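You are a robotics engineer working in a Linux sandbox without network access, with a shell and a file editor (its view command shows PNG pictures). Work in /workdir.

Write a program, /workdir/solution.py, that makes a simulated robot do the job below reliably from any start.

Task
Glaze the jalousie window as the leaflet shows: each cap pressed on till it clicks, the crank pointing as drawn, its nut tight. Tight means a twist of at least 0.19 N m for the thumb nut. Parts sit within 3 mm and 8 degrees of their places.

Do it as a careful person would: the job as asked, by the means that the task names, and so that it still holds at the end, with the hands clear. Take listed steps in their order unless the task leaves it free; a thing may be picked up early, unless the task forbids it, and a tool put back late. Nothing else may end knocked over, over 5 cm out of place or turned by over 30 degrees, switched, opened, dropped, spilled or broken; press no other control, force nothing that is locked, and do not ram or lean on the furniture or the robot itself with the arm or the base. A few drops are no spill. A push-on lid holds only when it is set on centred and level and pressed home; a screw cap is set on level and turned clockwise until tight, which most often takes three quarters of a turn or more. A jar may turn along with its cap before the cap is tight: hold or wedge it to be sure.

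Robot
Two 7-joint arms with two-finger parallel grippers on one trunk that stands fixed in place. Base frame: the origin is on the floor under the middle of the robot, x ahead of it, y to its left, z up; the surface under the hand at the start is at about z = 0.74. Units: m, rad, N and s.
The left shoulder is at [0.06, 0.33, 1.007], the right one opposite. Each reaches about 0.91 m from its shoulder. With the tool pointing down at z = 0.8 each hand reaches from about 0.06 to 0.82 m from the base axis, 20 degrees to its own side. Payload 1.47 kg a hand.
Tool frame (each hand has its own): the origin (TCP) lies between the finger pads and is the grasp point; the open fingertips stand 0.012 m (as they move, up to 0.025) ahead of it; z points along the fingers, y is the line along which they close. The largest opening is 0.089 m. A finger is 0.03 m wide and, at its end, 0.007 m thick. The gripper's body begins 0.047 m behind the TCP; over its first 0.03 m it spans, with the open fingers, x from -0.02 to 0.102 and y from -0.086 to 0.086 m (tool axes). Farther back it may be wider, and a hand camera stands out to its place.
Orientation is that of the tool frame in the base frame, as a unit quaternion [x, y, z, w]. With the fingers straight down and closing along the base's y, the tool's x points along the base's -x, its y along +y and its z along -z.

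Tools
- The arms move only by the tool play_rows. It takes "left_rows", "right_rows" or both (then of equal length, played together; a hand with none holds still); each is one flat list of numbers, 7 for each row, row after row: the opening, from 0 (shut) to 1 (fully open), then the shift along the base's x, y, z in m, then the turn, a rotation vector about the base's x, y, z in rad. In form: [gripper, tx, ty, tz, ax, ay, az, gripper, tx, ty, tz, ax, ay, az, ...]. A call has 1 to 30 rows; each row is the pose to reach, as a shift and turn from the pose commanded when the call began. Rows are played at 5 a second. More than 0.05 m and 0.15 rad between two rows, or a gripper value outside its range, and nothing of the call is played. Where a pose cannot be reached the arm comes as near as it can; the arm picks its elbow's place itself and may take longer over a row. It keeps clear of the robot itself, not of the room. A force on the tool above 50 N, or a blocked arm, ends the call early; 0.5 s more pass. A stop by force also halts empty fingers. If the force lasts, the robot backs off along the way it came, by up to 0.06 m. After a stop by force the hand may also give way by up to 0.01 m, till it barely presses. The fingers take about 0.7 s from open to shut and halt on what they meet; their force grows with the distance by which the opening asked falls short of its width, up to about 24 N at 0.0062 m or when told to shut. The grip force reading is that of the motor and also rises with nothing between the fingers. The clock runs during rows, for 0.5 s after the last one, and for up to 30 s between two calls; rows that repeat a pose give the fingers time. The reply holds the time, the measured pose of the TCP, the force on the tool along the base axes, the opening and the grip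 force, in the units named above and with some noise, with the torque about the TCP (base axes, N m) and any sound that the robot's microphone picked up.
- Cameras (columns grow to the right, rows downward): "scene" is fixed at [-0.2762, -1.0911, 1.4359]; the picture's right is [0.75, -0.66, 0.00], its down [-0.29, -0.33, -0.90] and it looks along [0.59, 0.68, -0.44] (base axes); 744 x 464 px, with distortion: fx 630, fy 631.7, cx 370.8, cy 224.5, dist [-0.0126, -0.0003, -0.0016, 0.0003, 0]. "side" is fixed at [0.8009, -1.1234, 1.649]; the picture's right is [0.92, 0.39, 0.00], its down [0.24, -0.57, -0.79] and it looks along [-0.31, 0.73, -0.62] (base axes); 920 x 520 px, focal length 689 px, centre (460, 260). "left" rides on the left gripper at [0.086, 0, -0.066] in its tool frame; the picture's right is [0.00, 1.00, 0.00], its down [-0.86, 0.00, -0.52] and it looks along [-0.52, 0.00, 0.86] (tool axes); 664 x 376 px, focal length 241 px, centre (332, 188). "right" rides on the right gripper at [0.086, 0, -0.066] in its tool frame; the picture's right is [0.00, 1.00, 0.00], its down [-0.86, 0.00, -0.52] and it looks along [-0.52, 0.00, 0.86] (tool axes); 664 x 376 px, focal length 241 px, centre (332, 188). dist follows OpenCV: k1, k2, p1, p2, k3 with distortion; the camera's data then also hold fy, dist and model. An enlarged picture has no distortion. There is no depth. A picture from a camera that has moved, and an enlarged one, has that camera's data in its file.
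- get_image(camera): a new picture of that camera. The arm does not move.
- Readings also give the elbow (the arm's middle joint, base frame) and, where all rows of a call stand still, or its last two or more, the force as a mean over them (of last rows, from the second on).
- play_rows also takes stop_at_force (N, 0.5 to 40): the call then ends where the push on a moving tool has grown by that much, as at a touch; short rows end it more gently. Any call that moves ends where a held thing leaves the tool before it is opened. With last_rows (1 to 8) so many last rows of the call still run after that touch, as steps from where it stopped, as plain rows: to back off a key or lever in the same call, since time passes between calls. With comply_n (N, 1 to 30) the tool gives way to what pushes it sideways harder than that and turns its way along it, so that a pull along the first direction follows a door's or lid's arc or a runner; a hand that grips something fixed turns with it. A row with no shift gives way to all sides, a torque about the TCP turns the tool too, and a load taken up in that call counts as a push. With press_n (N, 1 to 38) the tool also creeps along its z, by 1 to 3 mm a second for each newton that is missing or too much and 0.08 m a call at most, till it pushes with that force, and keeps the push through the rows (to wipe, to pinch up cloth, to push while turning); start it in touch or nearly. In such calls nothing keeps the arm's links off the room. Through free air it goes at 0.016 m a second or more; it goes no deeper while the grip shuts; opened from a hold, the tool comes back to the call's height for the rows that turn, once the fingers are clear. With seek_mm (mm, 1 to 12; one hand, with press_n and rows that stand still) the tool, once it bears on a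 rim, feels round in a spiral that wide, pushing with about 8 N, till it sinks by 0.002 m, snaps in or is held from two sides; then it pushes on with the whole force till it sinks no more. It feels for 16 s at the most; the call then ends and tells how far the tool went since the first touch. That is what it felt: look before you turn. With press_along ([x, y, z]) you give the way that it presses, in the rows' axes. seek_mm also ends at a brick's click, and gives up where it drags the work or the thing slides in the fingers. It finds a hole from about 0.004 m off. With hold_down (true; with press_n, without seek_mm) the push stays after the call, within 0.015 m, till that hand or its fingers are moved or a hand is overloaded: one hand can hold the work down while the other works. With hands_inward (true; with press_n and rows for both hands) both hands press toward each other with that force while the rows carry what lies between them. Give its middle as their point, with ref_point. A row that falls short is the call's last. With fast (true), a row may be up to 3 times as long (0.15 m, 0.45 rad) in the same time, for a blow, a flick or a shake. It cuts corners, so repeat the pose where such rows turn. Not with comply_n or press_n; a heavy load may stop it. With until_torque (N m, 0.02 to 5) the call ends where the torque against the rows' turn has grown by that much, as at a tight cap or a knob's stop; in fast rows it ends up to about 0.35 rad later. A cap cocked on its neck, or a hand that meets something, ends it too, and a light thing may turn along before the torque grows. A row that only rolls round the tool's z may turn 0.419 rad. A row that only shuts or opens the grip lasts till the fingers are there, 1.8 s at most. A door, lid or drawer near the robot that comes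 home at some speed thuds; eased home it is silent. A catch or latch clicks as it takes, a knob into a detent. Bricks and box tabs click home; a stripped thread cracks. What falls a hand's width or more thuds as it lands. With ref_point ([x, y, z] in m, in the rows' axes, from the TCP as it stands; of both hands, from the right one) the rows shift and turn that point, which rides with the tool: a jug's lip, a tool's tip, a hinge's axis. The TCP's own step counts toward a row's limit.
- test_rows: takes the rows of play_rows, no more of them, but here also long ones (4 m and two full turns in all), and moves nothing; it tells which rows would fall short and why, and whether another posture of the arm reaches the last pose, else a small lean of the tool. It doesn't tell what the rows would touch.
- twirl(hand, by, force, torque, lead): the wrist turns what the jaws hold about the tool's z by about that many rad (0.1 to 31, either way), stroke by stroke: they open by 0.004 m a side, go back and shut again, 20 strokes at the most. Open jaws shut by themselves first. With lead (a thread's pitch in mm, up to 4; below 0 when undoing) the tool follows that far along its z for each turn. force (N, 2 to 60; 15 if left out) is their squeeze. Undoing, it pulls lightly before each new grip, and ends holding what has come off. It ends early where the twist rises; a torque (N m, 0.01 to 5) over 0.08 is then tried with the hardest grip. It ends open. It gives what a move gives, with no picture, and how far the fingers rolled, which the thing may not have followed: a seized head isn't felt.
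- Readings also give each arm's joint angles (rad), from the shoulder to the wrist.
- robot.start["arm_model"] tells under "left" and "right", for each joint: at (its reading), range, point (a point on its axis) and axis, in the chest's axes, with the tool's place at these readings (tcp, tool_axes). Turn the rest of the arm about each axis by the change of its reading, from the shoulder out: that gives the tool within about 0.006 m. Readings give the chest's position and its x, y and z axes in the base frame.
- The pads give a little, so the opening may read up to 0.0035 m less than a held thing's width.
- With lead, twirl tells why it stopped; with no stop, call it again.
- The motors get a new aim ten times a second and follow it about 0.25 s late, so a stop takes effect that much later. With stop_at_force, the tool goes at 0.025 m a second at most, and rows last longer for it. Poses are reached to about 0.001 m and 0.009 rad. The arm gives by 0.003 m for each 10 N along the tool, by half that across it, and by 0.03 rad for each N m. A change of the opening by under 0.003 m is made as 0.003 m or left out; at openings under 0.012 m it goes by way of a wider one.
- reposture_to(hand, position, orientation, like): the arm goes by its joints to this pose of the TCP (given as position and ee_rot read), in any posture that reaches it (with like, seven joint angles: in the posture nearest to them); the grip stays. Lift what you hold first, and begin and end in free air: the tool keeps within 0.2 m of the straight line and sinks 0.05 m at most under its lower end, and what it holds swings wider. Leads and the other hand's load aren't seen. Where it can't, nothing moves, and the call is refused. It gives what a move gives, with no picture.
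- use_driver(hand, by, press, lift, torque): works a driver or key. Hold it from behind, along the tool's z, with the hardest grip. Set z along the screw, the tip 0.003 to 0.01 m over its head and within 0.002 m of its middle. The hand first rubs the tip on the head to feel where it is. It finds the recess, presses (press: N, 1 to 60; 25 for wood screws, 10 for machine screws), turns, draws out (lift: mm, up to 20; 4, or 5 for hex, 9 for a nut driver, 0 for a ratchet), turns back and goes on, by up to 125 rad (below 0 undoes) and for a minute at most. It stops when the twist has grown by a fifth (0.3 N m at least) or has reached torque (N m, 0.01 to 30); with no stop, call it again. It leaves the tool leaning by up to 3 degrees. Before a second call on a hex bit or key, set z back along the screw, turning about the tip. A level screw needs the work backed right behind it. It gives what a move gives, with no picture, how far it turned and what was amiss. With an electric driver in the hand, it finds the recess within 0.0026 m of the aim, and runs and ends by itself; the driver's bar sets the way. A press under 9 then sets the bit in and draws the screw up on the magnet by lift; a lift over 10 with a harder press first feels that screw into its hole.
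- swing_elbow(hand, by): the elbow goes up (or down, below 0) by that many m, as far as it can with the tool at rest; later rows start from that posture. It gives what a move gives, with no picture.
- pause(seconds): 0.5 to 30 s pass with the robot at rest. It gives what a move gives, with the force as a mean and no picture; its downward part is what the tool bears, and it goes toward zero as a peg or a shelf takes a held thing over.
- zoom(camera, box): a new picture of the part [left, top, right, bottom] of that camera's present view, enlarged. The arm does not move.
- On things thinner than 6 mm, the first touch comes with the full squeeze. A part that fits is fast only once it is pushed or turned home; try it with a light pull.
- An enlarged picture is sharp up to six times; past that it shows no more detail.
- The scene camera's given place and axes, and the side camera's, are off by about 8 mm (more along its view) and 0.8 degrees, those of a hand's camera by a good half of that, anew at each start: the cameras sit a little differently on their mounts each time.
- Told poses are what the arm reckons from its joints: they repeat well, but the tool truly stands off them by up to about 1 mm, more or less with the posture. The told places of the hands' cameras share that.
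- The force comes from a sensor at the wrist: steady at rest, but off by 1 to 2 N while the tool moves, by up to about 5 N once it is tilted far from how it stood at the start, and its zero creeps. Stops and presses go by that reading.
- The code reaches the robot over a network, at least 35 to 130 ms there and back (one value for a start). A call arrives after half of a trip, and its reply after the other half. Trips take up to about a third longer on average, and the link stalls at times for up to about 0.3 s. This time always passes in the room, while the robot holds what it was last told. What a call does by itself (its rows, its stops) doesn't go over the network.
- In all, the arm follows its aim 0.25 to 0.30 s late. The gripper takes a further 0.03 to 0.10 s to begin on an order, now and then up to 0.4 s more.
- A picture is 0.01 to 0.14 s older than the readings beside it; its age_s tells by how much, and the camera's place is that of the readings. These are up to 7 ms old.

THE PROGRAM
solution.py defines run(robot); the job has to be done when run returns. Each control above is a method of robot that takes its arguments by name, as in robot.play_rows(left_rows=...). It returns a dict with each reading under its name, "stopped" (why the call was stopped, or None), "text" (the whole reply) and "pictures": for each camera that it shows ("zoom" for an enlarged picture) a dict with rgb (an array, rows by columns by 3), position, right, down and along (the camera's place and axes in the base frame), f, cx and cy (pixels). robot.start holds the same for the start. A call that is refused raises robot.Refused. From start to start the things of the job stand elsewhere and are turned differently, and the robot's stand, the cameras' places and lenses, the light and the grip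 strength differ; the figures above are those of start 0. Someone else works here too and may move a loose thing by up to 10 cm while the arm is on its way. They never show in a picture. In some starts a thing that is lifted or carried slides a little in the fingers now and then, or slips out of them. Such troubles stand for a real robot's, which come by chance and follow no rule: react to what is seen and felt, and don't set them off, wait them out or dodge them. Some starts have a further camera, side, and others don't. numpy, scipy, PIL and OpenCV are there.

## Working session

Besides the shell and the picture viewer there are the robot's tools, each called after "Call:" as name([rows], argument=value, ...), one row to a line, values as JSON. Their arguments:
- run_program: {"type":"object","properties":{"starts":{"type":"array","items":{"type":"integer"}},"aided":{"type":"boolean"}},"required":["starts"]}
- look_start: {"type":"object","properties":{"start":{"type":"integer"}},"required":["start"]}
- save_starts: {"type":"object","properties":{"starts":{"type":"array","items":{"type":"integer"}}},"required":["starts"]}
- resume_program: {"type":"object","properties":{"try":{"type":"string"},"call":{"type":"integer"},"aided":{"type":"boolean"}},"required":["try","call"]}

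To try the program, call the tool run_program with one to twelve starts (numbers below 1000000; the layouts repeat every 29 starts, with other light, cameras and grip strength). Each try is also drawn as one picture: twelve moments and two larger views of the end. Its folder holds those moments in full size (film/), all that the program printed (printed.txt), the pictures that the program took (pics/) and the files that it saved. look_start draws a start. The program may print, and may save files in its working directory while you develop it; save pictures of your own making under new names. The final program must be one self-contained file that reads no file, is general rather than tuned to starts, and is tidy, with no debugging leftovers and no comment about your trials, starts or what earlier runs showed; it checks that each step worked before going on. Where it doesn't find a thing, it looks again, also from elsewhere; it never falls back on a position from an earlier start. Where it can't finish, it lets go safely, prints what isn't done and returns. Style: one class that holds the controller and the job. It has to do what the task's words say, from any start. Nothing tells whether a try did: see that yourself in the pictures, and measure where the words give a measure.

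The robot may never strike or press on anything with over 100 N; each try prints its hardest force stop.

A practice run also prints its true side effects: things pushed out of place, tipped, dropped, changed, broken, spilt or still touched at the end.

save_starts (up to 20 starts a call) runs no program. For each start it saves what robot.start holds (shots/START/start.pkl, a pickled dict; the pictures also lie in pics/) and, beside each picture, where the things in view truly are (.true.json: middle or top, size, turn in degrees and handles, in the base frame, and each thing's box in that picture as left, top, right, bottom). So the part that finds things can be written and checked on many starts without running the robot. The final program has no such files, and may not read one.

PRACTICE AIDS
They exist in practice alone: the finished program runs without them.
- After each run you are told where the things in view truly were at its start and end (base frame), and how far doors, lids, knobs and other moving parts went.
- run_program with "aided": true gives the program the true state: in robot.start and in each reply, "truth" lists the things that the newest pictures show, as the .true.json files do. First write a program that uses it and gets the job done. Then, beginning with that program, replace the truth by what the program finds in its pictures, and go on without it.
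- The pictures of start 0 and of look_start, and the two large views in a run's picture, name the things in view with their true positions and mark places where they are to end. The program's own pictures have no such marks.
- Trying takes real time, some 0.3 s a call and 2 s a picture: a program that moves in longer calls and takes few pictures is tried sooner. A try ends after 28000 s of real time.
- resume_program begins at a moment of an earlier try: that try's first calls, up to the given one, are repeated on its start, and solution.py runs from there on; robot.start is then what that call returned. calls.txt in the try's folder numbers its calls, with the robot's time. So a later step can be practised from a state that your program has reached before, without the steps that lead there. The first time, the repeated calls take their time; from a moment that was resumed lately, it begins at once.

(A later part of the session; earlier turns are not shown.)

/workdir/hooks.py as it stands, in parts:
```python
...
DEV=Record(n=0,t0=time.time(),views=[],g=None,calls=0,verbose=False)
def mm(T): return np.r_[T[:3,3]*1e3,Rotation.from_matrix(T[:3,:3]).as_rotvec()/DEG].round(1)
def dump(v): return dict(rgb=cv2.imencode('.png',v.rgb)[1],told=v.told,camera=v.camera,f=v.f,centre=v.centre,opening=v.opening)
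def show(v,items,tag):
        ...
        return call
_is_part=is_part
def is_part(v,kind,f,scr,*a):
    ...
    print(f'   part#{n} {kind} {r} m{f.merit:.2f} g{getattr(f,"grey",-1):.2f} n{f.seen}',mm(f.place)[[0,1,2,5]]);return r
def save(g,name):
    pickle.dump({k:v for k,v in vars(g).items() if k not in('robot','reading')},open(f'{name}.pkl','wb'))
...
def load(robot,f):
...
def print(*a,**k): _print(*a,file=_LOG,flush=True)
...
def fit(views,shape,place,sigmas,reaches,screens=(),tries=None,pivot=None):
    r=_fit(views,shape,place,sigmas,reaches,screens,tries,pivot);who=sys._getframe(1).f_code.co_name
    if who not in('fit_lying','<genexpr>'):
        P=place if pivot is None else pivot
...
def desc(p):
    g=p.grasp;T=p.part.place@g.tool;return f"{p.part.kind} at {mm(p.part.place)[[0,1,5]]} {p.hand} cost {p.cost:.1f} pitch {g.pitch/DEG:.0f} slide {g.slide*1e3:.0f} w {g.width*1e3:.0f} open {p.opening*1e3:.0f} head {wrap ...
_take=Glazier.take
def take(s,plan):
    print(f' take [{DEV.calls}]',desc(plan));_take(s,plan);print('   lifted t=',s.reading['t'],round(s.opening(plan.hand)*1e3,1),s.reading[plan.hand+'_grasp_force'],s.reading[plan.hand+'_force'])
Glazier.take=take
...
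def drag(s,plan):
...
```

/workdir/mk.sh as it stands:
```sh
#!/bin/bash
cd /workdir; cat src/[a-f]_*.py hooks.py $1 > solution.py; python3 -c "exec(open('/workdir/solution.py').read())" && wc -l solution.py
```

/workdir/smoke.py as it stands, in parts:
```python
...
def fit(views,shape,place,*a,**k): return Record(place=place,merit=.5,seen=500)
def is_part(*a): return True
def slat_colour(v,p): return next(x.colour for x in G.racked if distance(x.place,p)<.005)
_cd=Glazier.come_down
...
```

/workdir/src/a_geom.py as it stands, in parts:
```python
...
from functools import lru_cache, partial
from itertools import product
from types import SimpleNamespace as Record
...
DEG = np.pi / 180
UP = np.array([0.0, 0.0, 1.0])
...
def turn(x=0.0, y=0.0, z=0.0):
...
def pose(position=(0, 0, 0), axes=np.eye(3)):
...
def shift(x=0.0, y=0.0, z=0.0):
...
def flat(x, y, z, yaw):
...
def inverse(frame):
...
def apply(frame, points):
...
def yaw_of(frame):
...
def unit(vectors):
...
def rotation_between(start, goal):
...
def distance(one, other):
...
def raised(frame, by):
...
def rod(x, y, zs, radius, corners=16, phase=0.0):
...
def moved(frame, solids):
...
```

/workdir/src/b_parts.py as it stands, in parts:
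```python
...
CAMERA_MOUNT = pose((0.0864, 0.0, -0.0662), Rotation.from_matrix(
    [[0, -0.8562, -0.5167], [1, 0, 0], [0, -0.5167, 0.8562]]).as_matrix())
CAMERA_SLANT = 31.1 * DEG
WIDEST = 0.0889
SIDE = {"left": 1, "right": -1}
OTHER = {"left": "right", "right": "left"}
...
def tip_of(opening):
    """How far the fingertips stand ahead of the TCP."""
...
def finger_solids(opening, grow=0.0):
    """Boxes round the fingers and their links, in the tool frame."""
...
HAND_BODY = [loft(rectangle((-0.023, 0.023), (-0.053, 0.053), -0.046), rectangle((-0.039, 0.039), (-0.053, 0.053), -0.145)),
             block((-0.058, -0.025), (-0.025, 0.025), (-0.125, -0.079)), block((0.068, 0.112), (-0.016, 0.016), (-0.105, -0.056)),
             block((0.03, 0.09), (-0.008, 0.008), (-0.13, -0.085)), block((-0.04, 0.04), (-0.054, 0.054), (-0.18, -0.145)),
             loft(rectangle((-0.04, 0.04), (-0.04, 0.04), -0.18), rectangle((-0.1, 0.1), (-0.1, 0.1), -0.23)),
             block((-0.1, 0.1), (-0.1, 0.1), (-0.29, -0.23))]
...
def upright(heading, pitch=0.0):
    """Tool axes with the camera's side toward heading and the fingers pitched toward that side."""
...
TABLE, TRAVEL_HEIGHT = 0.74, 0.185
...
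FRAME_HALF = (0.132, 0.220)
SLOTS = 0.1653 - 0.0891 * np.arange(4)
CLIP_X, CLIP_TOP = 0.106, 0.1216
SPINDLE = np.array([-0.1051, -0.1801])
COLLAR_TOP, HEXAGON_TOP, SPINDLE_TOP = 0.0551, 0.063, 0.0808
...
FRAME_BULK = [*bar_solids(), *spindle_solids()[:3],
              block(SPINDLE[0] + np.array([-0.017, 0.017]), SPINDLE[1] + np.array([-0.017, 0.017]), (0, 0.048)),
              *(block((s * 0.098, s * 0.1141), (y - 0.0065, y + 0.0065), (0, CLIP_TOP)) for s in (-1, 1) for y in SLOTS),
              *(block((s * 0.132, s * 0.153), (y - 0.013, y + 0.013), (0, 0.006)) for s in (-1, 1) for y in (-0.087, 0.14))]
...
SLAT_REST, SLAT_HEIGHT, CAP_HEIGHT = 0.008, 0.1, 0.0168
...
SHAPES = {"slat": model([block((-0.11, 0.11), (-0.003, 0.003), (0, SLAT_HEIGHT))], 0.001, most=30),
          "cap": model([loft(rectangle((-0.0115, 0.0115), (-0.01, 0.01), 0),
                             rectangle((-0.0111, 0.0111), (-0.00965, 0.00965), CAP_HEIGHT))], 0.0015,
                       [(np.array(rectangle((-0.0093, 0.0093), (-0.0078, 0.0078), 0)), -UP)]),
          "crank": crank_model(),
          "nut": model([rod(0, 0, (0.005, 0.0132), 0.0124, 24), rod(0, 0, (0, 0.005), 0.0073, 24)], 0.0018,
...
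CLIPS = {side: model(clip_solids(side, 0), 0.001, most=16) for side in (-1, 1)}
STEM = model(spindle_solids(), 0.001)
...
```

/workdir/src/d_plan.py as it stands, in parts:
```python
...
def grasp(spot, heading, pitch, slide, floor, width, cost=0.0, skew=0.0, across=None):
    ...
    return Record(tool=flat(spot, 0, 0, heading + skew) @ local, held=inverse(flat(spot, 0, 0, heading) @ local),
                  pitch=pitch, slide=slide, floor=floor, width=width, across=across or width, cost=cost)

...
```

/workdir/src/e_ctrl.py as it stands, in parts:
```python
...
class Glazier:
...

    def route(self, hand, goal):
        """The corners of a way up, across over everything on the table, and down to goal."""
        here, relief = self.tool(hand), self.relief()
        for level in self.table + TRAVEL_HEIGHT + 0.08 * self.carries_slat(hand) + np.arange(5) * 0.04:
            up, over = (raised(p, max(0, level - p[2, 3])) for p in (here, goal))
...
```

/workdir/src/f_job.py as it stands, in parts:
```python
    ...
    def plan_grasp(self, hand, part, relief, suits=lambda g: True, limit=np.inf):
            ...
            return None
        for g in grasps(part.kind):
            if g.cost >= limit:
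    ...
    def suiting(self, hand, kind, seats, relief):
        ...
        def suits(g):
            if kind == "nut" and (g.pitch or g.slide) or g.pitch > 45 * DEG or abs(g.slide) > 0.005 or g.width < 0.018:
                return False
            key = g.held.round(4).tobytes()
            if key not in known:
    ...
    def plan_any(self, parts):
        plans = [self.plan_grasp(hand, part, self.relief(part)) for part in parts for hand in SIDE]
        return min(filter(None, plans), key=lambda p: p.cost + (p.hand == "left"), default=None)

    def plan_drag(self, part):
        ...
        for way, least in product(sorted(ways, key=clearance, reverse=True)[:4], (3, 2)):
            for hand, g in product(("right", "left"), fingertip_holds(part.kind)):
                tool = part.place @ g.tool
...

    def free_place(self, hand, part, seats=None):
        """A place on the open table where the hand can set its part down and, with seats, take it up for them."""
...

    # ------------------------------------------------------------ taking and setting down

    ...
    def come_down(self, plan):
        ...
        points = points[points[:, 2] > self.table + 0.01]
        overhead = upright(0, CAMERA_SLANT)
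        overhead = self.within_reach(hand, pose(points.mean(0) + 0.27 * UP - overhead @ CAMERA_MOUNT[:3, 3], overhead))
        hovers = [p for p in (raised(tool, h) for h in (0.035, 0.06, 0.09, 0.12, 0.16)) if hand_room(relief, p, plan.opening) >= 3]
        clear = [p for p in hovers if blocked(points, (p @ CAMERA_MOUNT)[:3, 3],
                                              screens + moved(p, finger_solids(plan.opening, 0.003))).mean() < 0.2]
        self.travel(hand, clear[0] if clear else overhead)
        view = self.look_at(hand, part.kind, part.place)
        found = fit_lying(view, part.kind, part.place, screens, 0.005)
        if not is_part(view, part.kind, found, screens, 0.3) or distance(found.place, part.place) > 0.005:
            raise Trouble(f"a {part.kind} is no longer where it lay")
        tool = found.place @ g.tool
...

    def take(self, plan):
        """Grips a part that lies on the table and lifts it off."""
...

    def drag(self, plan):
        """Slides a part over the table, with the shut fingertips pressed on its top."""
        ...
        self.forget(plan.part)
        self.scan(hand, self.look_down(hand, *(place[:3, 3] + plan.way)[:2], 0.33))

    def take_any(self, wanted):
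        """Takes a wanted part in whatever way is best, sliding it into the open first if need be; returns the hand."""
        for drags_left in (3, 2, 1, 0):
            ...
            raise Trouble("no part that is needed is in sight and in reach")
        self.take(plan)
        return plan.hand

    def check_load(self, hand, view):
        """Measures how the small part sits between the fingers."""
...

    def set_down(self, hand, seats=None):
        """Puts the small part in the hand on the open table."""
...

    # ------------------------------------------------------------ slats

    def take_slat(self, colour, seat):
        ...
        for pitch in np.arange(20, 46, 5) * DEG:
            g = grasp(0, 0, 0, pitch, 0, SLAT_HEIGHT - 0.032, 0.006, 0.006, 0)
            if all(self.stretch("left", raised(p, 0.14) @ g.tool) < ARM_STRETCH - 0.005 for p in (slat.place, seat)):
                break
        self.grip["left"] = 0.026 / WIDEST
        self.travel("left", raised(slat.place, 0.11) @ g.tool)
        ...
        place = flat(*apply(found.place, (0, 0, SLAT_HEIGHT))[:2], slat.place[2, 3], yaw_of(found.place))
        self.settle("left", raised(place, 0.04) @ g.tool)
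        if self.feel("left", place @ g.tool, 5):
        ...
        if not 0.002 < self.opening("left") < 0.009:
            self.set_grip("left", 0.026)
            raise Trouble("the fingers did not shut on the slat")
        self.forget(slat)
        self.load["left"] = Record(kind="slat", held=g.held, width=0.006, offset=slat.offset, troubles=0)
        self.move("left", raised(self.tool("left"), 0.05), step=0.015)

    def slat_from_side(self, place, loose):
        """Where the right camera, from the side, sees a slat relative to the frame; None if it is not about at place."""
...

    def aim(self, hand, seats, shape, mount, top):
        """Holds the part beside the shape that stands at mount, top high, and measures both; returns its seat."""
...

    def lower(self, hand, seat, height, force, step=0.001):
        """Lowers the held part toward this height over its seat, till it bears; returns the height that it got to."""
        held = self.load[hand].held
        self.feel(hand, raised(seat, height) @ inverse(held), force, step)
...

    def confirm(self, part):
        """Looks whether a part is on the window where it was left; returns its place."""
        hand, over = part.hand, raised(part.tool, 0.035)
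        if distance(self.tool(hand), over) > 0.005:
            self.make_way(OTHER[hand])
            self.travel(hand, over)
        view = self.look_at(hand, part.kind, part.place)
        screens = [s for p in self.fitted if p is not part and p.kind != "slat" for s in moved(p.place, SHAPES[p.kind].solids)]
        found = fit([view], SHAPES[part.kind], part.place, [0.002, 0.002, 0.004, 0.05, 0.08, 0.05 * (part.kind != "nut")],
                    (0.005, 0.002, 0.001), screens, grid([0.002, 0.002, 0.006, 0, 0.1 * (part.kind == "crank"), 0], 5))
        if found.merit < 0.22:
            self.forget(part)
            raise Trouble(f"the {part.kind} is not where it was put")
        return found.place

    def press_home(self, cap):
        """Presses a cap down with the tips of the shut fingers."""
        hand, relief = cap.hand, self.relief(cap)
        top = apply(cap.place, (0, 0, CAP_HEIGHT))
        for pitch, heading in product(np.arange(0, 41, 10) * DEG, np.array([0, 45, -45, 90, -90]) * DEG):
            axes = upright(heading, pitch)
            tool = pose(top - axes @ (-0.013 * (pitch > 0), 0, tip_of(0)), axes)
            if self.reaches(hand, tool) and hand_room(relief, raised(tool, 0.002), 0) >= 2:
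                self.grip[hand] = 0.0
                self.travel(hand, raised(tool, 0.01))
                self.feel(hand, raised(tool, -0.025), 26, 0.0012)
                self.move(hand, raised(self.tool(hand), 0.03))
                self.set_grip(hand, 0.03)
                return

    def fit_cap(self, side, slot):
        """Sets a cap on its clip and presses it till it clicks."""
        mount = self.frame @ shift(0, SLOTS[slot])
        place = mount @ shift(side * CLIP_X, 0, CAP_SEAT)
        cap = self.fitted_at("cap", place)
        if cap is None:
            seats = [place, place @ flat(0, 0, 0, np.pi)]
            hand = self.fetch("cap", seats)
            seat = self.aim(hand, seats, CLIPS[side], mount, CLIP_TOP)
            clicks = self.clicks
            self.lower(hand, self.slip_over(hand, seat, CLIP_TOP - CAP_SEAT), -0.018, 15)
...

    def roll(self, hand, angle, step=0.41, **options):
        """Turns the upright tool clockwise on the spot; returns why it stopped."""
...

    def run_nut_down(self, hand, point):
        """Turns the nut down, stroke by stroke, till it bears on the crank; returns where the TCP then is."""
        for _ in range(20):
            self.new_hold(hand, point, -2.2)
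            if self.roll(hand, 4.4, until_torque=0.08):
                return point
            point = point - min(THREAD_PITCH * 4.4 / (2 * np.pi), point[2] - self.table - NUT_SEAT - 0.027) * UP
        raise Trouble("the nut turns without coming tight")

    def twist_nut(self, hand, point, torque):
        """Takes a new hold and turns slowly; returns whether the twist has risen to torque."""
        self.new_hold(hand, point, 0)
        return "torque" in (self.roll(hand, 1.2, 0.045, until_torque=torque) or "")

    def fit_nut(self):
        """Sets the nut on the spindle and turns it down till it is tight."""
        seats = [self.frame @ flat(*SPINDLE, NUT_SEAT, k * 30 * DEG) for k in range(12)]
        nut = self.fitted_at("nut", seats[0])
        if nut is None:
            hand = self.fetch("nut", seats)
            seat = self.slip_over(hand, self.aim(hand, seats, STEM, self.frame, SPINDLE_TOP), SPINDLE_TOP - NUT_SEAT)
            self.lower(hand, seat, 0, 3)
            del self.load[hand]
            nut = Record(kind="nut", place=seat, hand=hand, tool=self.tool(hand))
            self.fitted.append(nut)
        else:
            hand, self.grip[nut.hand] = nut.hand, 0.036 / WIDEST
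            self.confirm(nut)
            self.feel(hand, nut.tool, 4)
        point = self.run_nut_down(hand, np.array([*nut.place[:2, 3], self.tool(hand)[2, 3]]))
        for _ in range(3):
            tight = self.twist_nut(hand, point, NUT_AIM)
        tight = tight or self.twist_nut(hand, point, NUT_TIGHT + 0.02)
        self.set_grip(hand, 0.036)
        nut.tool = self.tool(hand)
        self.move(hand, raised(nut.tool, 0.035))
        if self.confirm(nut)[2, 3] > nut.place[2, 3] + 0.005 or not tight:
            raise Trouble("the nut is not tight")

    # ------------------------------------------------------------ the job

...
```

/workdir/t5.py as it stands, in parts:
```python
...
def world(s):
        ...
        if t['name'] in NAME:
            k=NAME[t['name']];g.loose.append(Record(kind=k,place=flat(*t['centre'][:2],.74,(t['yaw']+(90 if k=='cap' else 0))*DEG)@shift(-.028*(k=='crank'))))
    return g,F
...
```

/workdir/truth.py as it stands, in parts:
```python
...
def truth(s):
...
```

```bash
cd /workdir && python3 - <<'E'
def sub(path,old,new):
    s=open(path).read();assert s.count(old)==1,(path,old,s.count(old));open(path,'w').write(s.replace(old,new))
def between(path,a,b,new):
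    s=open(path).read();i=s.index(a);j=len(s) if b is None else s.index(b,i);open(path,'w').write(s[:i]+new+s[j:])
sub('src/d_plan.py','pitch=pitch, slide=slide, floor=floor, width=width,','pitch=pitch, slide=slide, floor=floor, skew=skew, width=width,')
sub('src/a_geom.py','from itertools import product','from itertools import islice, product')
p='src/f_job.py'
sub(p,'for g in grasps(part.kind):','for g in grasps(part.kind, part.lie):')
sub(p,'''            if kind == "nut" and (g.pitch or g.slide) or g.pitch > 45 * DEG or abs(g.slide) > 0.005 or g.width < 0.018:
                return False
''','''            if kind == "nut" and (g.pitch or g.slide):
                return False
            if g.pitch > 45 * DEG or abs(g.slide) > 0.005 or g.floor > 0.005 or abs(g.skew) > 15 * DEG:
                return False
''')
sub(p,'key=lambda p: p.cost + (p.hand == "left"), default=None)','key=lambda p: p.cost + 4 * (p.hand == "left"), default=None)')
sub(p,'fingertip_holds(part.kind)):','fingertip_holds(part.kind, part.lie)):')
between(p,'    def free_place(','    # ------------------------------------------------------------ taking and','''    def free_places(self, hand, relief):
        """Places on the open table where the hand can set its part down, the roomiest and nearest first."""
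        part = self.load[hand]
        half = 0.029 * (part.kind == "crank")
        spots = [(x, y) for x, y in product(np.arange(half - 0.135, 0.2, 0.02), np.arange(-0.54, 0.55, 0.02)) if abs(y) > 0.25]
        for margin in (0.036, 0.022):
            patch = grid([half + margin, margin, 0], 9) + 0.002 * UP
            for x, y in sorted(spots, key=lambda s: np.hypot(s[0] + 0.04, s[1] + 0.2)):
                for yaw in np.array([0, 180, 30, -150, -30, 150, 60, -120, 90, -90, -60, 120]) * DEG:
                    middle = self.frame @ flat(x, y, 0, yaw)
                    place = middle @ shift(-half)
                    if room(relief, apply(middle, patch)) and self.seat_room(hand, part.held, part.width, [place], relief)[1] >= 3:
                        yield place

    def free_place(self, hand, seats=None):
        """A free place for the hand's part, if possible one from which it can be taken for the seats; or None."""
        relief, kind = self.relief(), self.load[hand].kind
        if seats is not None:
            tests = {h: self.suiting(h, kind, seats, relief) for h in SIDE}
            for place in islice(self.free_places(hand, relief), 300):
                if any(self.plan_grasp(h, Record(kind=kind, place=place, lie=0), relief, tests[h], 3.5) for h in SIDE):
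                    return place
        return next(self.free_places(hand, relief), None)

''')
between(p,'        overhead = upright(0, CAMERA_SLANT)','        hovers =','')
sub(p,'clear[0] if clear else overhead)','clear[0] if clear else self.overhead(hand, points.mean(0), 0.28))')
sub(p,'''        if not is_part(view, part.kind, found, screens, 0.3) or distance(found.place, part.place) > 0.005:
''','''        if found.merit < 0.19 or share_in_sight(view, part.kind, found) < 0.3 or distance(found.place, part.place) > 0.005:
''')
between(p,'    def take(self, plan):','    def drag(self','''    def take(self, plan, ready=False):
        """Grips a part that lies on the table and lifts it off; ready tells that the grasp suits the part's seat."""
        hand, part, g = plan.hand, plan.part, plan.grasp
        tool = self.come_down(plan) @ g.tool
        held = inverse(self.tool(hand)) @ tool @ g.held
        self.set_grip(hand, 0)
        width = self.opening(hand)
        if not g.width - 0.005 < width < g.across + 0.004:
            self.set_grip(hand, plan.opening)
            self.shunned.append(tool)
            raise Trouble(f"the fingers did not shut on the {part.kind}")
        held[1, 3] = g.held[1, 3]
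        square = width < g.width + 0.0013
        self.forget(part)
        self.load[hand] = Record(kind=part.kind, held=held, width=g.width if square else width, origin=self.tool(hand),
                                 ready=ready and square, troubles=0)
        self.move(hand, raised(self.tool(hand), 0.03))

''')
sub(p,'''        self.scan(hand, self.look_down(hand, *(place[:3, 3] + plan.way)[:2], 0.33))
''','''        self.last_seen.append(place[:3, 3] + plan.way)
        self.scan(hand, self.last_seen[-1], 0.33)
''')
sub(p,'''sliding it into the open first if need be; returns the hand."""''','''sliding it into the open first if need be."""''')
sub(p,'''        self.take(plan)
        return plan.hand

    def check_load''','''        self.take(plan)

    def check_load''')
between(p,'    def set_down(self','    # ------------------------------------------------------------ slats','''    def height(self, hand, seat):
        """How far the held part is over its seat."""
        return (self.tool(hand) @ self.load[hand].held)[2, 3] - seat[2, 3]

    def lower(self, hand, seat, height, force, step=0.001):
        """Lowers the held part toward this height over its seat, till it bears; returns the height that it got to."""
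        self.feel(hand, raised(seat, height) @ inverse(self.load[hand].held), force, step)
        return self.height(hand, seat)

    def let_go(self, hand, rise=0.035):
        """Opens the fingers a little and takes the hand up off what it held."""
        self.load.pop(hand, None)
        self.set_grip(hand, max(0.02, self.opening(hand) + 0.011))
        self.move(hand, raised(self.tool(hand), rise))

    def put_back(self, hand):
        """Takes the held part back to where it came from."""
        origin, rise = self.load[hand].origin, 0.04 + 0.07 * self.carries_slat(hand)
        self.travel(hand, raised(origin, rise))
        self.feel(hand, origin, 4)
        self.last_seen.append(origin[:3, 3])
        self.let_go(hand, rise)

    def set_down(self, hand, seats=None):
        """Puts the small part in the hand on the open table, and looks from aside how it has come to lie."""
        part = self.load[hand]
        for _ in range(3):
            place = self.free_place(hand, seats)
            if place is None:
                break
            self.travel(hand, raised(place, 0.04) @ inverse(part.held))
            if self.lower(hand, place, -0.008, 2.5, 0.002) < 0.012:
                aside = unit(self.tool(hand)[:3, 0] * (1, 1, 0))
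                self.last_seen.append(place[:3, 3])
                self.let_go(hand)
                self.scan(hand, place[:3, 3] - np.copysign(0.1, aside[0]) * aside, 0.33)
                return
            self.obstacles.append(rod(*(self.tool(hand) @ part.held)[:2, 3], (self.table, self.table + 0.035), 0.04))
        self.put_back(hand)
        raise Trouble(f"there is no free place for the {part.kind}")

    def in_frame(self, part):
        return (abs(apply(inverse(self.frame), part.place[:3, 3])[:2]) < FRAME_HALF).all()

    def clear_frame(self):
        """Moves the small parts that lie within the frame out of it, since the slats would shut them in."""
        while self.load or any(map(self.in_frame, self.loose)):
            if not self.load:
                self.take_any(self.in_frame)
            self.set_down(*self.load)

    def fitted_at(self, kind, place):
        return next((part for part in self.fitted if part.kind == kind and distance(part.place, place) < 0.01), None)

''')
sub(p,'g = grasp(0, 0, 0, pitch, 0, SLAT_HEIGHT - 0.032, 0.006, 0.006, 0)','g = grasp(0, 0, pitch, 0, SLAT_HEIGHT - 0.041, 0.006)')
sub(p,'self.grip["left"] = 0.026 / WIDEST','self.grip["left"] = 0.021 / WIDEST')
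sub(p,'self.set_grip("left", 0.026)','self.set_grip("left", 0.021)')
sub(p,'raised(place, 0.04) @ g.tool)','raised(place, 0.05) @ g.tool)')
sub(p,'width=0.006, offset=slat.offset, troubles=0)','width=0.006, origin=self.tool("left"), offset=slat.offset,\n                                   troubles=0)')
between(p,'    def slat_from_side(','    def aim(self','''    def slat_from_side(self, place, sags=(0, 0.012, 0.024, 0.036)):
        """Where the right camera, from the side, sees a slat that is about one of the sags under place.

        The result is relative to the frame; None if no slat shows there.
        """
        view = self.look("right", apply(place, list(product((-0.135, 0.135), (0,), (-0.04, 0.11)))))
        view.screens += moved(self.tool("left"), [*finger_solids(self.opening("left"), 0.003), *HAND_BODY])
        frame = self.sight_frame([view], place)
        guesses = [raised(frame @ inverse(self.frame) @ place, -sag) for sag in sags]
        found = max((fit([view], SHAPES["slat"], guess, [0.006, 0.001, 0.008, 0.005, 0.08, 0.005], (0.016, 0.005, 0.002),
                         moved(frame, FRAME_BULK), grid([0.008, 0, 0.008, 0, 0.1, 0], 9), guess @ shift(z=0.08))
                     for guess in guesses), key=lambda f: f.merit)
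        return inverse(frame) @ found.place if found.merit > 0.2 else None

    def locate_slat(self, frame):
        """Measures how the slat hangs in the fingers; frame is where the left hand finds the frame."""
        slat = self.load["left"]
        seen = self.slat_from_side(self.frame @ inverse(frame) @ self.tool("left") @ slat.held)
        if seen is None:
            raise Trouble("the slat does not sit in the fingers as it should")
        known = inverse(frame) @ self.tool("left") @ slat.held
        known[:3, :3] = known[:3, :3] @ turn(y=rotation_between(known, seen)[1])
        known[(0, 2), 3] = seen[(0, 2), 3]
        slat.held = inverse(self.tool("left")) @ frame @ known

    def feel_in(self, slot):
        """Lines the slat up over its slot by both cameras, and lowers it down the clips' channels till it stands."""
        slat, over, mouth = self.load["left"], shift(0, SLOTS[slot], CLIP_TOP), CLIP_TOP - SLAT_SEAT
        self.travel("left", self.frame @ raised(over, 0.045) @ inverse(slat.held))
        frame = self.sight_frame([self.look("left")], self.frame @ over)
        for height in (0.014, 0.006):
            self.locate_slat(frame)
            if self.feel("left", frame @ raised(over, height) @ inverse(slat.held), 6, 0.005):
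                raise Trouble("the slat has met the clips before it was lined up")
        self.settle("left", frame @ raised(over, 0.006) @ inverse(slat.held))
        seat = frame @ shift(0, SLOTS[slot], SLAT_SEAT)
        if self.lower("left", seat, mouth - 0.012, 5, 0.002) > mouth - 0.009:
            raise Trouble("the slat does not go into the clips")
        self.lower("left", seat, 0.008, 10, 0.005)
        for force in (5, 10, 15):
            self.lower("left", seat, -0.006, force, 0.0015)
            self.locate_slat(frame)
            if self.height("left", seat) < 0.002:
                return
        raise Trouble("the slat does not go down its slot")

    def fit_slat(self, slot):
        """Takes a slat to its slot and puts it in, with the right camera watching from the side."""
        seat = self.frame @ shift(0, SLOTS[slot], SLAT_SEAT)
        axes = turn(x=40 * DEG) @ upright(0, CAMERA_SLANT)
        if not self.carries_slat("left"):
            self.clear_frame()
        if self.tool("left")[1, 3] < seat[1, 3] - 0.01:
            self.make_way("left")
        self.grip["right"] = 1.0
        self.travel("right", self.frame @ pose((0, SLOTS[slot] - 0.33, 0.33) - axes @ CAMERA_MOUNT[:3, 3], axes))
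        if not self.fitted_at("slat", seat):
            if not self.load:
                self.take_slat(SLAT_COLOURS[slot], seat)
            offset = self.load["left"].offset
            try:
                self.feel_in(slot)
            except Slip as slip:
                print(f"{slip}; it may have dropped into its slot")
            self.fitted.append(Record(kind="slat", place=seat, offset=offset))
            self.let_go("left", 0.09)
        seen = self.slat_from_side(seat, [0])
        if seen is None or distance(self.frame @ seen, seat) > 0.004:
            self.forget(self.fitted_at("slat", seat))
            raise Trouble("the slat does not stand in its slot")

    # ------------------------------------------------------------ caps, crank and nut

    def fetch(self, kind, seats):
        """Takes a part so that it can go on one of the seats; returns the hand.

        A part that cannot be taken that way where and how it lies is first set down anew.
        """
        for _ in range(8):
            if not self.load:
                plan = self.plan_direct([part for part in self.loose if part.kind == kind and not part.lie], seats)
                if plan is None:
                    self.take_any(lambda part: part.kind == kind)
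                else:
                    self.take(plan, ready=True)
            hand, = self.load
            if self.load[hand].ready:
                return hand
            self.set_down(hand, seats)
        raise Trouble(f"the {kind} cannot be gripped the right way")

''')
between(p,'    def lower(self, hand, seat, height, force, step=0.001):\n        """Lowers the held part toward this height over its seat, till it bears; returns the height that it got to."""\n        held =','    def confirm(self','''    def put_on(self, hand, seat, rim, force, near):
        """Puts the held part on over a rim that high above its seat, and lets go; returns it as a fitted part.

        Where it bears, it is pressed with force and felt round till it clicks or, unless it is a cap, is near its seat.
        """
        part, clicks = self.load[hand], self.clicks
        try:
            self.settle(hand, raised(seat, rim + 0.004) @ inverse(part.held))
            height = self.lower(hand, seat, -0.004, 3)
            for _ in range(3):
                if self.clicks > clicks or height < near and part.kind != "cap":
                    break
                self.play(hand, [self.tool(hand)] * 8, press_n=force, seek_mm=3, press_along=[0, 0, -1])
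                height = self.height(hand, seat)
            if self.clicks == clicks and height > near:
                raise Trouble(f"the {part.kind} does not go on")
            seat = flat(*(self.tool(hand) @ part.held)[:2, 3], seat[2, 3], yaw_of(seat))
        except Slip as slip:
            print(f"{slip}; it may have dropped into place")
        self.fitted.append(Record(kind=part.kind, place=seat, hand=hand, tool=seat @ inverse(part.held), clicks_before=clicks))
        self.let_go(hand)
        return self.fitted[-1]

''')
between(p,'    def confirm(self','    def roll(self','''    def confirm(self, part):
        """Looks whether a part is on the window where it was left; returns its place."""
        hand, over = part.hand, raised(part.tool, 0.04)
        self.grip[hand] = 0.036 / WIDEST
        if distance(self.tool(hand), over) > 0.012:
            self.make_way(OTHER[hand])
            self.travel(hand, over)
        elif self.opening(hand) < 0.028:
            self.move(hand, over)
        view = self.look_at(hand, part.kind, part.place)
        screens = [s for p in self.fitted if p is not part and p.kind != "slat" for s in moved(p.place, SHAPES[p.kind].solids)]
        found = fit([view], SHAPES[part.kind], part.place, [0.002, 0.002, 0.004, 0.05, 0.08, 0.05 * (part.kind != "nut")],
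                    (0.005, 0.002, 0.001), screens, grid([0.002, 0.002, 0.006, 0, 0.1 * (part.kind == "crank"), 0], 5))
        if found.merit < 0.17:
            self.forget(part)
            raise Trouble(f"the {part.kind} is not where it was put")
        return found.place

    def press_home(self, cap):
        """Presses a cap down with the tips of the shut fingers, till it clicks or bears a hard push at its seat."""
        hand, relief = cap.hand, self.relief(cap)
        top = apply(cap.place, (0, 0, CAP_HEIGHT))
        for pitch, heading in product(np.arange(0, 41, 10) * DEG, np.array([0, 45, -45, 90, -90]) * DEG):
            axes = upright(heading, pitch)
            tool = pose(top - axes @ (-0.013 * (pitch > 0), 0, tip_of(0)), axes)
            if self.reaches(hand, tool) and hand_room(relief, raised(tool, 0.002), 0) >= 2:
                self.grip[hand] = 0.0
                self.travel(hand, raised(tool, 0.015))
                self.feel(hand, raised(tool, -0.02), 24, 0.0012)
                depth = tool[2, 3] - self.tool(hand)[2, 3]
                self.move(hand, raised(tool, 0.03))
                if depth > 0.005:
                    self.forget(cap)
                if self.clicks > cap.clicks_before or -0.001 < depth < 0.005:
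                    return
                break
        raise Trouble("the cap has not clicked")

    def fit_cap(self, side, slot):
        """Sets a cap on its clip and presses it till it clicks."""
        mount = self.frame @ shift(0, SLOTS[slot])
        place = mount @ shift(side * CLIP_X, 0, CAP_SEAT)
        cap = self.fitted_at("cap", place)
        if cap is None:
            seats = [place, place @ flat(0, 0, 0, np.pi)]
            hand = self.fetch("cap", seats)
            cap = self.put_on(hand, self.aim(hand, seats, CLIPS[side], mount, CLIP_TOP), CLIP_TOP - CAP_SEAT, 16, 0.004)
        self.confirm(cap)
        if self.clicks == cap.clicks_before:
            self.press_home(cap)
            self.confirm(cap)

    def fit_crank(self):
        """Sets the crank on the spindle's hexagon, pointing as drawn."""
        place = self.frame @ flat(*SPINDLE, CRANK_SEAT, CRANK_YAW)
        crank = self.fitted_at("crank", place)
        if crank is None:
            hand = self.fetch("crank", [place])
            crank = self.put_on(hand, self.aim(hand, [place], STEM, self.frame, SPINDLE_TOP), SPINDLE_TOP - CRANK_SEAT, 10, 0.003)
        self.confirm(crank)

''')
between(p,'    def run_nut_down(',None,'''    def run_nut_down(self, hand, point):
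        """Turns the nut down, stroke by stroke, till it bears on the crank."""
        for _ in range(20):
            self.new_hold(hand, point, -2.2)
            if self.roll(hand, 4.4, until_torque=0.08):
                return
        raise Trouble("the nut turns without coming tight")

    def twist_nut(self, hand, point, torque):
        """Takes a new hold and turns slowly; returns whether the twist has risen to torque."""
        self.new_hold(hand, point, 0)
        return "torque" in (self.roll(hand, 1.2, 0.045, until_torque=torque) or "")

    def fit_nut(self):
        """Sets the nut on the spindle and turns it down till it is tight."""
        seats = [self.frame @ flat(*SPINDLE, NUT_SEAT, k * 30 * DEG) for k in range(12)]
        nut = self.fitted_at("nut", seats[0])
        if nut is None:
            hand = self.fetch("nut", seats)
            nut = self.put_on(hand, self.aim(hand, seats, STEM, self.frame, SPINDLE_TOP), SPINDLE_TOP - NUT_SEAT, 6, 0.008)
        self.confirm(nut)
        hand, point = nut.hand, nut.place[:3, 3] + 0.029 * UP
        if self.feel(hand, pose(point, self.tool(hand)[:3, :3]), 5):
            raise Trouble("the fingers touched something on the way down to the nut")
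        self.run_nut_down(hand, point)
        for _ in range(3):
            tight = self.twist_nut(hand, point, NUT_AIM)
        tight = tight or self.twist_nut(hand, point, NUT_TIGHT + 0.02)
        nut.tool = self.tool(hand)
        self.let_go(hand)
        if self.confirm(nut)[2, 3] > nut.place[2, 3] + 0.005 or not tight:
            raise Trouble("the nut is not tight")

    # ------------------------------------------------------------ the job

    def raise_hands(self):
        """Lifts both hands off the work, and takes an empty one out of the other's way."""
        for hand in SIDE:
            if hand not in self.load and not self.grip[hand]:
                self.set_grip(hand, self.opening(hand) + 0.012)
            height = self.travel_level(hand) - self.tool(hand)[2, 3]
            if height > 0.005:
                self.feel(hand, raised(self.tool(hand), height), 20, 0.01)
        for hand in sorted(set(SIDE) - set(self.load), key=lambda h: -SIDE[h] * self.tool(h)[1, 3]):
            if SIDE[hand] * (self.tool(hand)[1, 3] - self.tool(OTHER[hand])[1, 3]) < 0.3:
                self.make_way(hand)

    def recover(self):
        """After trouble: gives up a hold that has failed too often, and forgets where the loose things lie."""
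        self.raise_hands()
        for hand, part in list(self.load.items()):
            part.troubles += 1
            if part.kind == "slat" and part.troubles > 2:
                self.put_back(hand)
            elif part.kind != "slat" and part.troubles > 1:
                self.set_down(hand)
        if not self.load:
            self.last_seen = [part.place[:3, 3] for part in self.loose] + self.last_seen
            self.loose, self.racked, self.obstacles = [], [], []

    def take_stock(self):
        """Looks for whatever is not known."""
        if self.frame is None:
            self.find_window()
        if not self.load:
            if self.count("slat") < len(SLOTS):
                self.find_slats()
            self.survey()

    def clear_hands(self):
        """Puts back what is still held and takes both hands away from the window."""
        self.raise_hands()
        for hand in list(self.load):
            self.put_back(hand)
        for hand in SIDE:
            self.make_way(hand)

    def attempt(self, task, step):
        """Does a step, anew after trouble; returns whether it is done."""
        for tried in range(8):
            try:
                if tried:
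                    self.recover()
                self.take_stock()
                step()
                return True
            except (Trouble, self.robot.Refused) as trouble:
                print(f"{task}: {trouble}")
        return False

    def glaze(self):
        steps = [("clearing the frame", self.clear_frame)]
        steps += [(f"slat {slot + 1}", partial(self.fit_slat, slot)) for slot in range(len(SLOTS))]
        steps += [(f"{'far' if side > 0 else 'near'} cap {slot + 1}", partial(self.fit_cap, side, slot))
                  for side in CAP_SIDES for slot in range(len(SLOTS))]
        steps += [("the crank", self.fit_crank), ("the thumb nut", self.fit_nut)]
        while steps and self.attempt(*steps[0]):
            steps.pop(0)
        for _ in range(3):
            try:
                self.clear_hands()
                break
            except (Trouble, self.robot.Refused) as trouble:
                print(f"clearing the hands: {trouble}")
        print("Not done: " + ", ".join(task for task, _ in steps) if steps else "The window is glazed.")
''')
p='src/e_ctrl.py'
sub(p,'''    def route(self, hand, goal):''','''    def travel_level(self, hand):
        return self.table + TRAVEL_HEIGHT + 0.08 * self.carries_slat(hand)

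    def route(self, hand, goal):''')
sub(p,'for level in self.table + TRAVEL_HEIGHT + 0.08 * self.carries_slat(hand) + np.arange(5) * 0.04:','for level in self.travel_level(hand) + np.arange(5) * 0.04:')

# dev files
h='hooks.py'
between(h,'_is_part=is_part','def save(','''_recognise=recognise
def recognise(v,kind,spots,scr):
    t=time.time();r=_recognise(v,kind,spots,scr)
    n=show(v,[(SHAPES[kind],r.place,scr)] if r else [],f'{kind} {r and r.lie}')
    pickle.dump(dict(view=dump(v),kind=kind,spots=spots,screens=scr,vscreens=v.screens),open(f'fit/{n:03d}.pkl','wb'))
    print(f'   part#{n} {kind}',f'lie {r.lie} {mm(r.place)[[0,1,2]]} yaw {yaw_of(r.place@inverse(LIES[kind][r.lie].place))/DEG:.0f}' if r else f'none {mm(spots[0])[:2]}',f'{time.time()-t:.1f}s');return r
''')
sub(h,"if who not in('fit_lying','<genexpr>'):","if who=='<genexpr>' and shape is SHAPES['slat']: who='side'\n    if who not in('fit_lying','<genexpr>') or who=='fit_lying' and sys._getframe(2).f_code.co_name=='come_down':")
sub(h,'''def take(s,plan):
    print(f' take [{DEV.calls}]',desc(plan));_take(s,plan);''','''def take(s,plan,ready=False):
    print(f' take [{DEV.calls}]','ready' if ready else 'any',desc(plan));_take(s,plan,ready);''')
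sub(h,'{p.part.kind} at','{p.part.kind} lie {p.part.lie} skew {g.skew/DEG:.0f} floor {g.floor*1e3:.0f} at')
sub('t5.py','Record(kind=k,place=','Record(kind=k,lie=0,place=')
s='smoke.py'
sub(s,'def is_part(*a): return True\n','''def share_in_sight(*a): return 1
_sd=Glazier.set_down
def sd(s,hand,seats=None):
    kind=s.load[hand].kind;pl=s.free_place(hand,seats);_sd(s,hand,seats);s.loose.append(Record(kind=kind,lie=0,place=pl));print('  set down',kind,hand,(inverse(s.frame)@pl)[:2,3])
Glazier.set_down=sd
''')
E
grep -n "def lower" src/*.py; ./mk.sh full.py && time python3 smoke.py 0 1 2
```

```text
src/f_job.py:195:    def lower(self, hand, seat, height, force, step=0.001):
1759 solution.py
  set down cap right [-0.035 -0.26 ]
  set down cap right [ 0.005 -0.3  ]
  set down cap right [-0.035 -0.34 ]
The window is glazed.
0 calls 230
  set down crank right [-0.046 -0.329]
  set down cap right [ 0.005 -0.26 ]
  drag cap
  set down cap right [ 0.065 -0.26 ]
The window is glazed.
1 calls 240
  set down cap right [-0.015 -0.26 ]
  set down cap right [ 0.045 -0.26 ]
  set down crank right [-0.131 -0.325]
The window is glazed.
2 calls 230
real	0m23.618s
user	0m23.248s
sys	0m0.447s
```

```bash
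cd /workdir && nproc && (for n in 3 4 5 6 7 8 9 10 11 12 13 14; do echo $n; done | xargs -P 4 -I{} sh -c 'python3 smoke.py {} 2>&1 | tr "\n" ";" | sed -e "s/  */ /g" -e "s/set down//g"; echo') 
```

```text
2
  cap right [-0.035 -0.26 ];  cap right [-0.035 -0.32 ];clearing the frame: no part that is needed is in sight and in reach;Traceback (most recent call last):; File "/workdir/smoke.py", line 49, in <module>; G.glaze();print(n,'calls',G.robot.n); ~~~~~~~^^; File "<string>", line 1667, in glaze; File "<string>", line 1654, in attempt; File "<string>", line 1637, in take_stock; File "<string>", line 1038, in find_slats; File "<string>", line 566, in find_holder; File "/workdir/smoke.py", line 31, in slat_colour; def slat_colour(v,p): return next(x.colour for x in G.racked if distance(x.place,p)<.005); ~~~~^^^^^^^^^^^^^^^^^^^^^^^^^^^^^^^^^^^^^^^^^^^^^^^^^^^^^^^^;StopIteration;
  crank right [-0.06 -0.325];  cap right [-0.135 -0.26 ]; drag nut;  nut right [-0.115 -0.32 ];The window is glazed.;4 calls 236;
  cap right [-0.035 -0.26 ];  cap right [-0.095 -0.26 ];  cap right [ 0.005 -0.3 ]; drag cap;  cap right [-0.135 -0.3 ];The window is glazed.;5 calls 245;
  crank right [-0.081 -0.354];  cap right [ 0.025 -0.26 ];  cap right [-0.135 -0.26 ]; drag cap;  cap right [-0.015 -0.32 ]; drag cap;  cap right [-0.035 -0.26 ];The window is glazed.;3 calls 263;
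  nut right [-0.035 -0.28 ];  cap right [ 0.025 -0.26 ];The window is glazed.;7 calls 219;
  nut right [-0.055 -0.26 ];The window is glazed.;9 calls 206;
  cap right [-0.055 -0.26 ];  cap right [-0.115 -0.26 ];The window is glazed.;10 calls 214;
  cap right [-0.035 -0.26 ];  cap right [-0.095 -0.26 ];  nut right [ 0.025 -0.26 ];  cap right [-0.035 -0.32 ]; drag crank;  crank right [-0.086 -0.369];The window is glazed.;8 calls 262;
  cap right [-0.095 -0.26 ];  cap right [ 0.025 -0.26 ];  cap right [-0.035 -0.32 ]; drag cap;  cap left [-0.095 -0.26 ];The window is glazed.;12 calls 252;
  cap right [-0.095 -0.26 ];  cap right [ 0.025 -0.26 ];  cap right [-0.075 -0.32 ];  cap right [ 0.025 -0.32 ]; drag cap;  cap right [-0.135 -0.3 ];The window is glazed.;13 calls 255;
  cap right [-0.015 -0.26 ];  cap right [-0.115 -0.26 ];  cap right [ 0.045 -0.28 ]; drag nut;  nut right [-0.115 -0.32 ];The window is glazed.;14 calls 245;
  cap right [-0.035 -0.26 ];  crank right [-0.091 -0.285]; drag cap;  cap right [ 0.025 -0.3 ]; drag cap;  cap right [ 0.025 -0.3 ]; drag cap;  cap right [ 0.005 -0.26 ];near cap 4: no part that is needed is in sight and in reach;near cap 4: no part that is needed is in sight and in reach;near cap 4: no part that is needed is in sight and in reach;near cap 4: no part that is needed is in sight and in reach;near cap 4: no part that is needed is in sight and in reach;near cap 4: no part that is needed is in sight and in reach;near cap 4: no part that is needed is in sight and in reach;near cap 4: no part that is needed is in sight and in reach;Not done: near cap 4, the crank, the thumb nut;11 calls 344;
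```

```bash
cd /workdir && cat > t7.py <<'E'
exec(open('/workdir/t5.py').read().split("if __name__")[0])
for s in map(int,sys.argv[1:]):
    g,F=world(s);print('layout',s,FC[s])
    for p in g.loose:
        pl=g.plan_any([p])
        if pl is None or pl.cost>4:
            print('  ',p.kind,(inverse(F)@p.place)[:2,3],round(yaw_of(p.place)/DEG),desc(pl))
            d=g.plan_drag(p);print('      drag',d and (d.hand,d.way,d.grasp.slide,d.grasp.pitch/DEG))
            wb=Glazier.wrist_bend;Glazier.wrist_bend=lambda *a:1
            pl=g.plan_any([p]);print('      nobend',desc(pl),pl and round(wb(g,pl.hand,raised(p.place@pl.grasp.tool,.02)),2),pl and round(g.stretch(pl.hand,p.place@pl.grasp.tool),3))
            d=g.plan_drag(p);print('      nobend drag',d and (d.hand,d.way,d.grasp.slide,d.grasp.pitch/DEG,round(wb(g,d.hand,raised(p.place@d.grasp.tool,.02)),2)));Glazier.wrist_bend=wb
E
python3 t7.py 6 11 12 3 13
```

```text
layout 6 (0.565, 0.05)
   cap [ 0.091 -0.086] 58 NONE
      drag None
      nobend right cost 14.6 pitch 40 slide -8 w 23 across 27 open 41 head -20 0.19 0.492
      nobend drag None
   cap [ 0.221 -0.102] -55 NONE
      drag ('right', array([-0.028, -0.011,  0.   ]), np.float64(0.0008828656501762009), 40.0)
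      nobend NONE None None
      nobend drag ('right', array([-0.028, -0.011,  0.   ]), np.float64(0.0008828656501762009), 40.0, np.float64(0.46))
layout 11 (0.613, -0.055)
   cap [ 0.16  -0.188] -20 right cost 5.1 pitch 10 slide 8 w 20 across 24 open 38 head -8
      drag ('right', array([ 0.028, -0.011,  0.   ]), np.float64(0.007678148015031552), 20.0)
      nobend right cost 5.1 pitch 10 slide 8 w 20 across 24 open 38 head -8 0.88 0.608
      nobend drag ('right', array([ 0.028, -0.011,  0.   ]), np.float64(0.007678148015031552), 20.0, np.float64(0.62))
   cap [ 0.198 -0.047] 69 right cost 4.6 pitch 40 slide 4 w 20 across 20 open 34 head 69
      drag None
      nobend right cost 4.6 pitch 40 slide 4 w 20 across 20 open 34 head 69 0.66 0.628
      nobend drag None
   cap [ 0.08  -0.171] -73 right cost 21.5 pitch -3 slide 8 w 23 across 27 open 32 head 29
      drag ('right', array([-0.021,  0.021,  0.   ]), 0, 0.0)
      nobend right cost 21.5 pitch -3 slide 8 w 23 across 27 open 32 head 29 1.06 0.586
      nobend drag ('right', array([-0.021,  0.021,  0.   ]), 0, 0.0, np.float64(0.96))
   cap [ 0.028 -0.236] 168 right cost 5.9 pitch 10 slide -8 w 23 across 27 open 41 head 90
      drag ('right', array([ 0.  , -0.03,  0.  ]), 0.01, 0.0)
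      nobend right cost 5.9 pitch 10 slide -8 w 23 across 27 open 41 head 90 0.8 0.505
      nobend drag ('right', array([ 0.  , -0.03,  0.  ]), 0.01, 0.0, np.float64(0.81))
layout 12 (0.515, 0.245)
   cap [0.162 0.005] -175 left cost 14.2 pitch 0 slide 8 w 20 across 30 open 44 head -33
      drag ('left', array([ 0.021, -0.021,  0.   ]), 0.01, 0.0)
      nobend left cost 14.2 pitch 0 slide 8 w 20 across 30 open 44 head -33 0.92 0.554
      nobend drag ('left', array([ 0.021, -0.021,  0.   ]), 0.01, 0.0, np.float64(0.92))
layout 3 (0.565, 0.09)
   cap [ 0.172 -0.139] 32 right cost 5.3 pitch 10 slide 8 w 20 across 20 open 34 head 32
      drag ('right', array([0.014, 0.006, 0.   ]), np.float64(0.007678148015031552), 20.0)
      nobend right cost 5.3 pitch 10 slide 8 w 20 across 20 open 34 head 32 0.94 0.622
      nobend drag ('right', array([0.014, 0.006, 0.   ]), np.float64(0.007678148015031552), 20.0, np.float64(0.76))
   cap [-0.076 -0.102] 38 right cost 7.6 pitch -20 slide 4 w 20 across 24 open 38 head 26
      drag ('right', array([ 0.021, -0.021,  0.   ]), np.float64(-0.004117134349823799), 40.0)
      nobend right cost 7.6 pitch -20 slide 4 w 20 across 24 open 38 head 26 1.28 0.554
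      nobend drag ('right', array([ 0.021, -0.021,  0.   ]), np.float64(-0.004117134349823799), 40.0, np.float64(0.99))
layout 13 (0.625, -0.005)
   cap [-0.047 -0.179] -41 right cost 13.0 pitch 10 slide -8 w 23 across 29 open 34 head -109
      drag ('right', array([0.011, 0.028, 0.   ]), 0, 0.0)
      nobend right cost 13.0 pitch 10 slide -8 w 23 across 29 open 34 head -109 0.9 0.495
      nobend drag ('right', array([0.011, 0.028, 0.   ]), 0, 0.0, np.float64(0.75))
```

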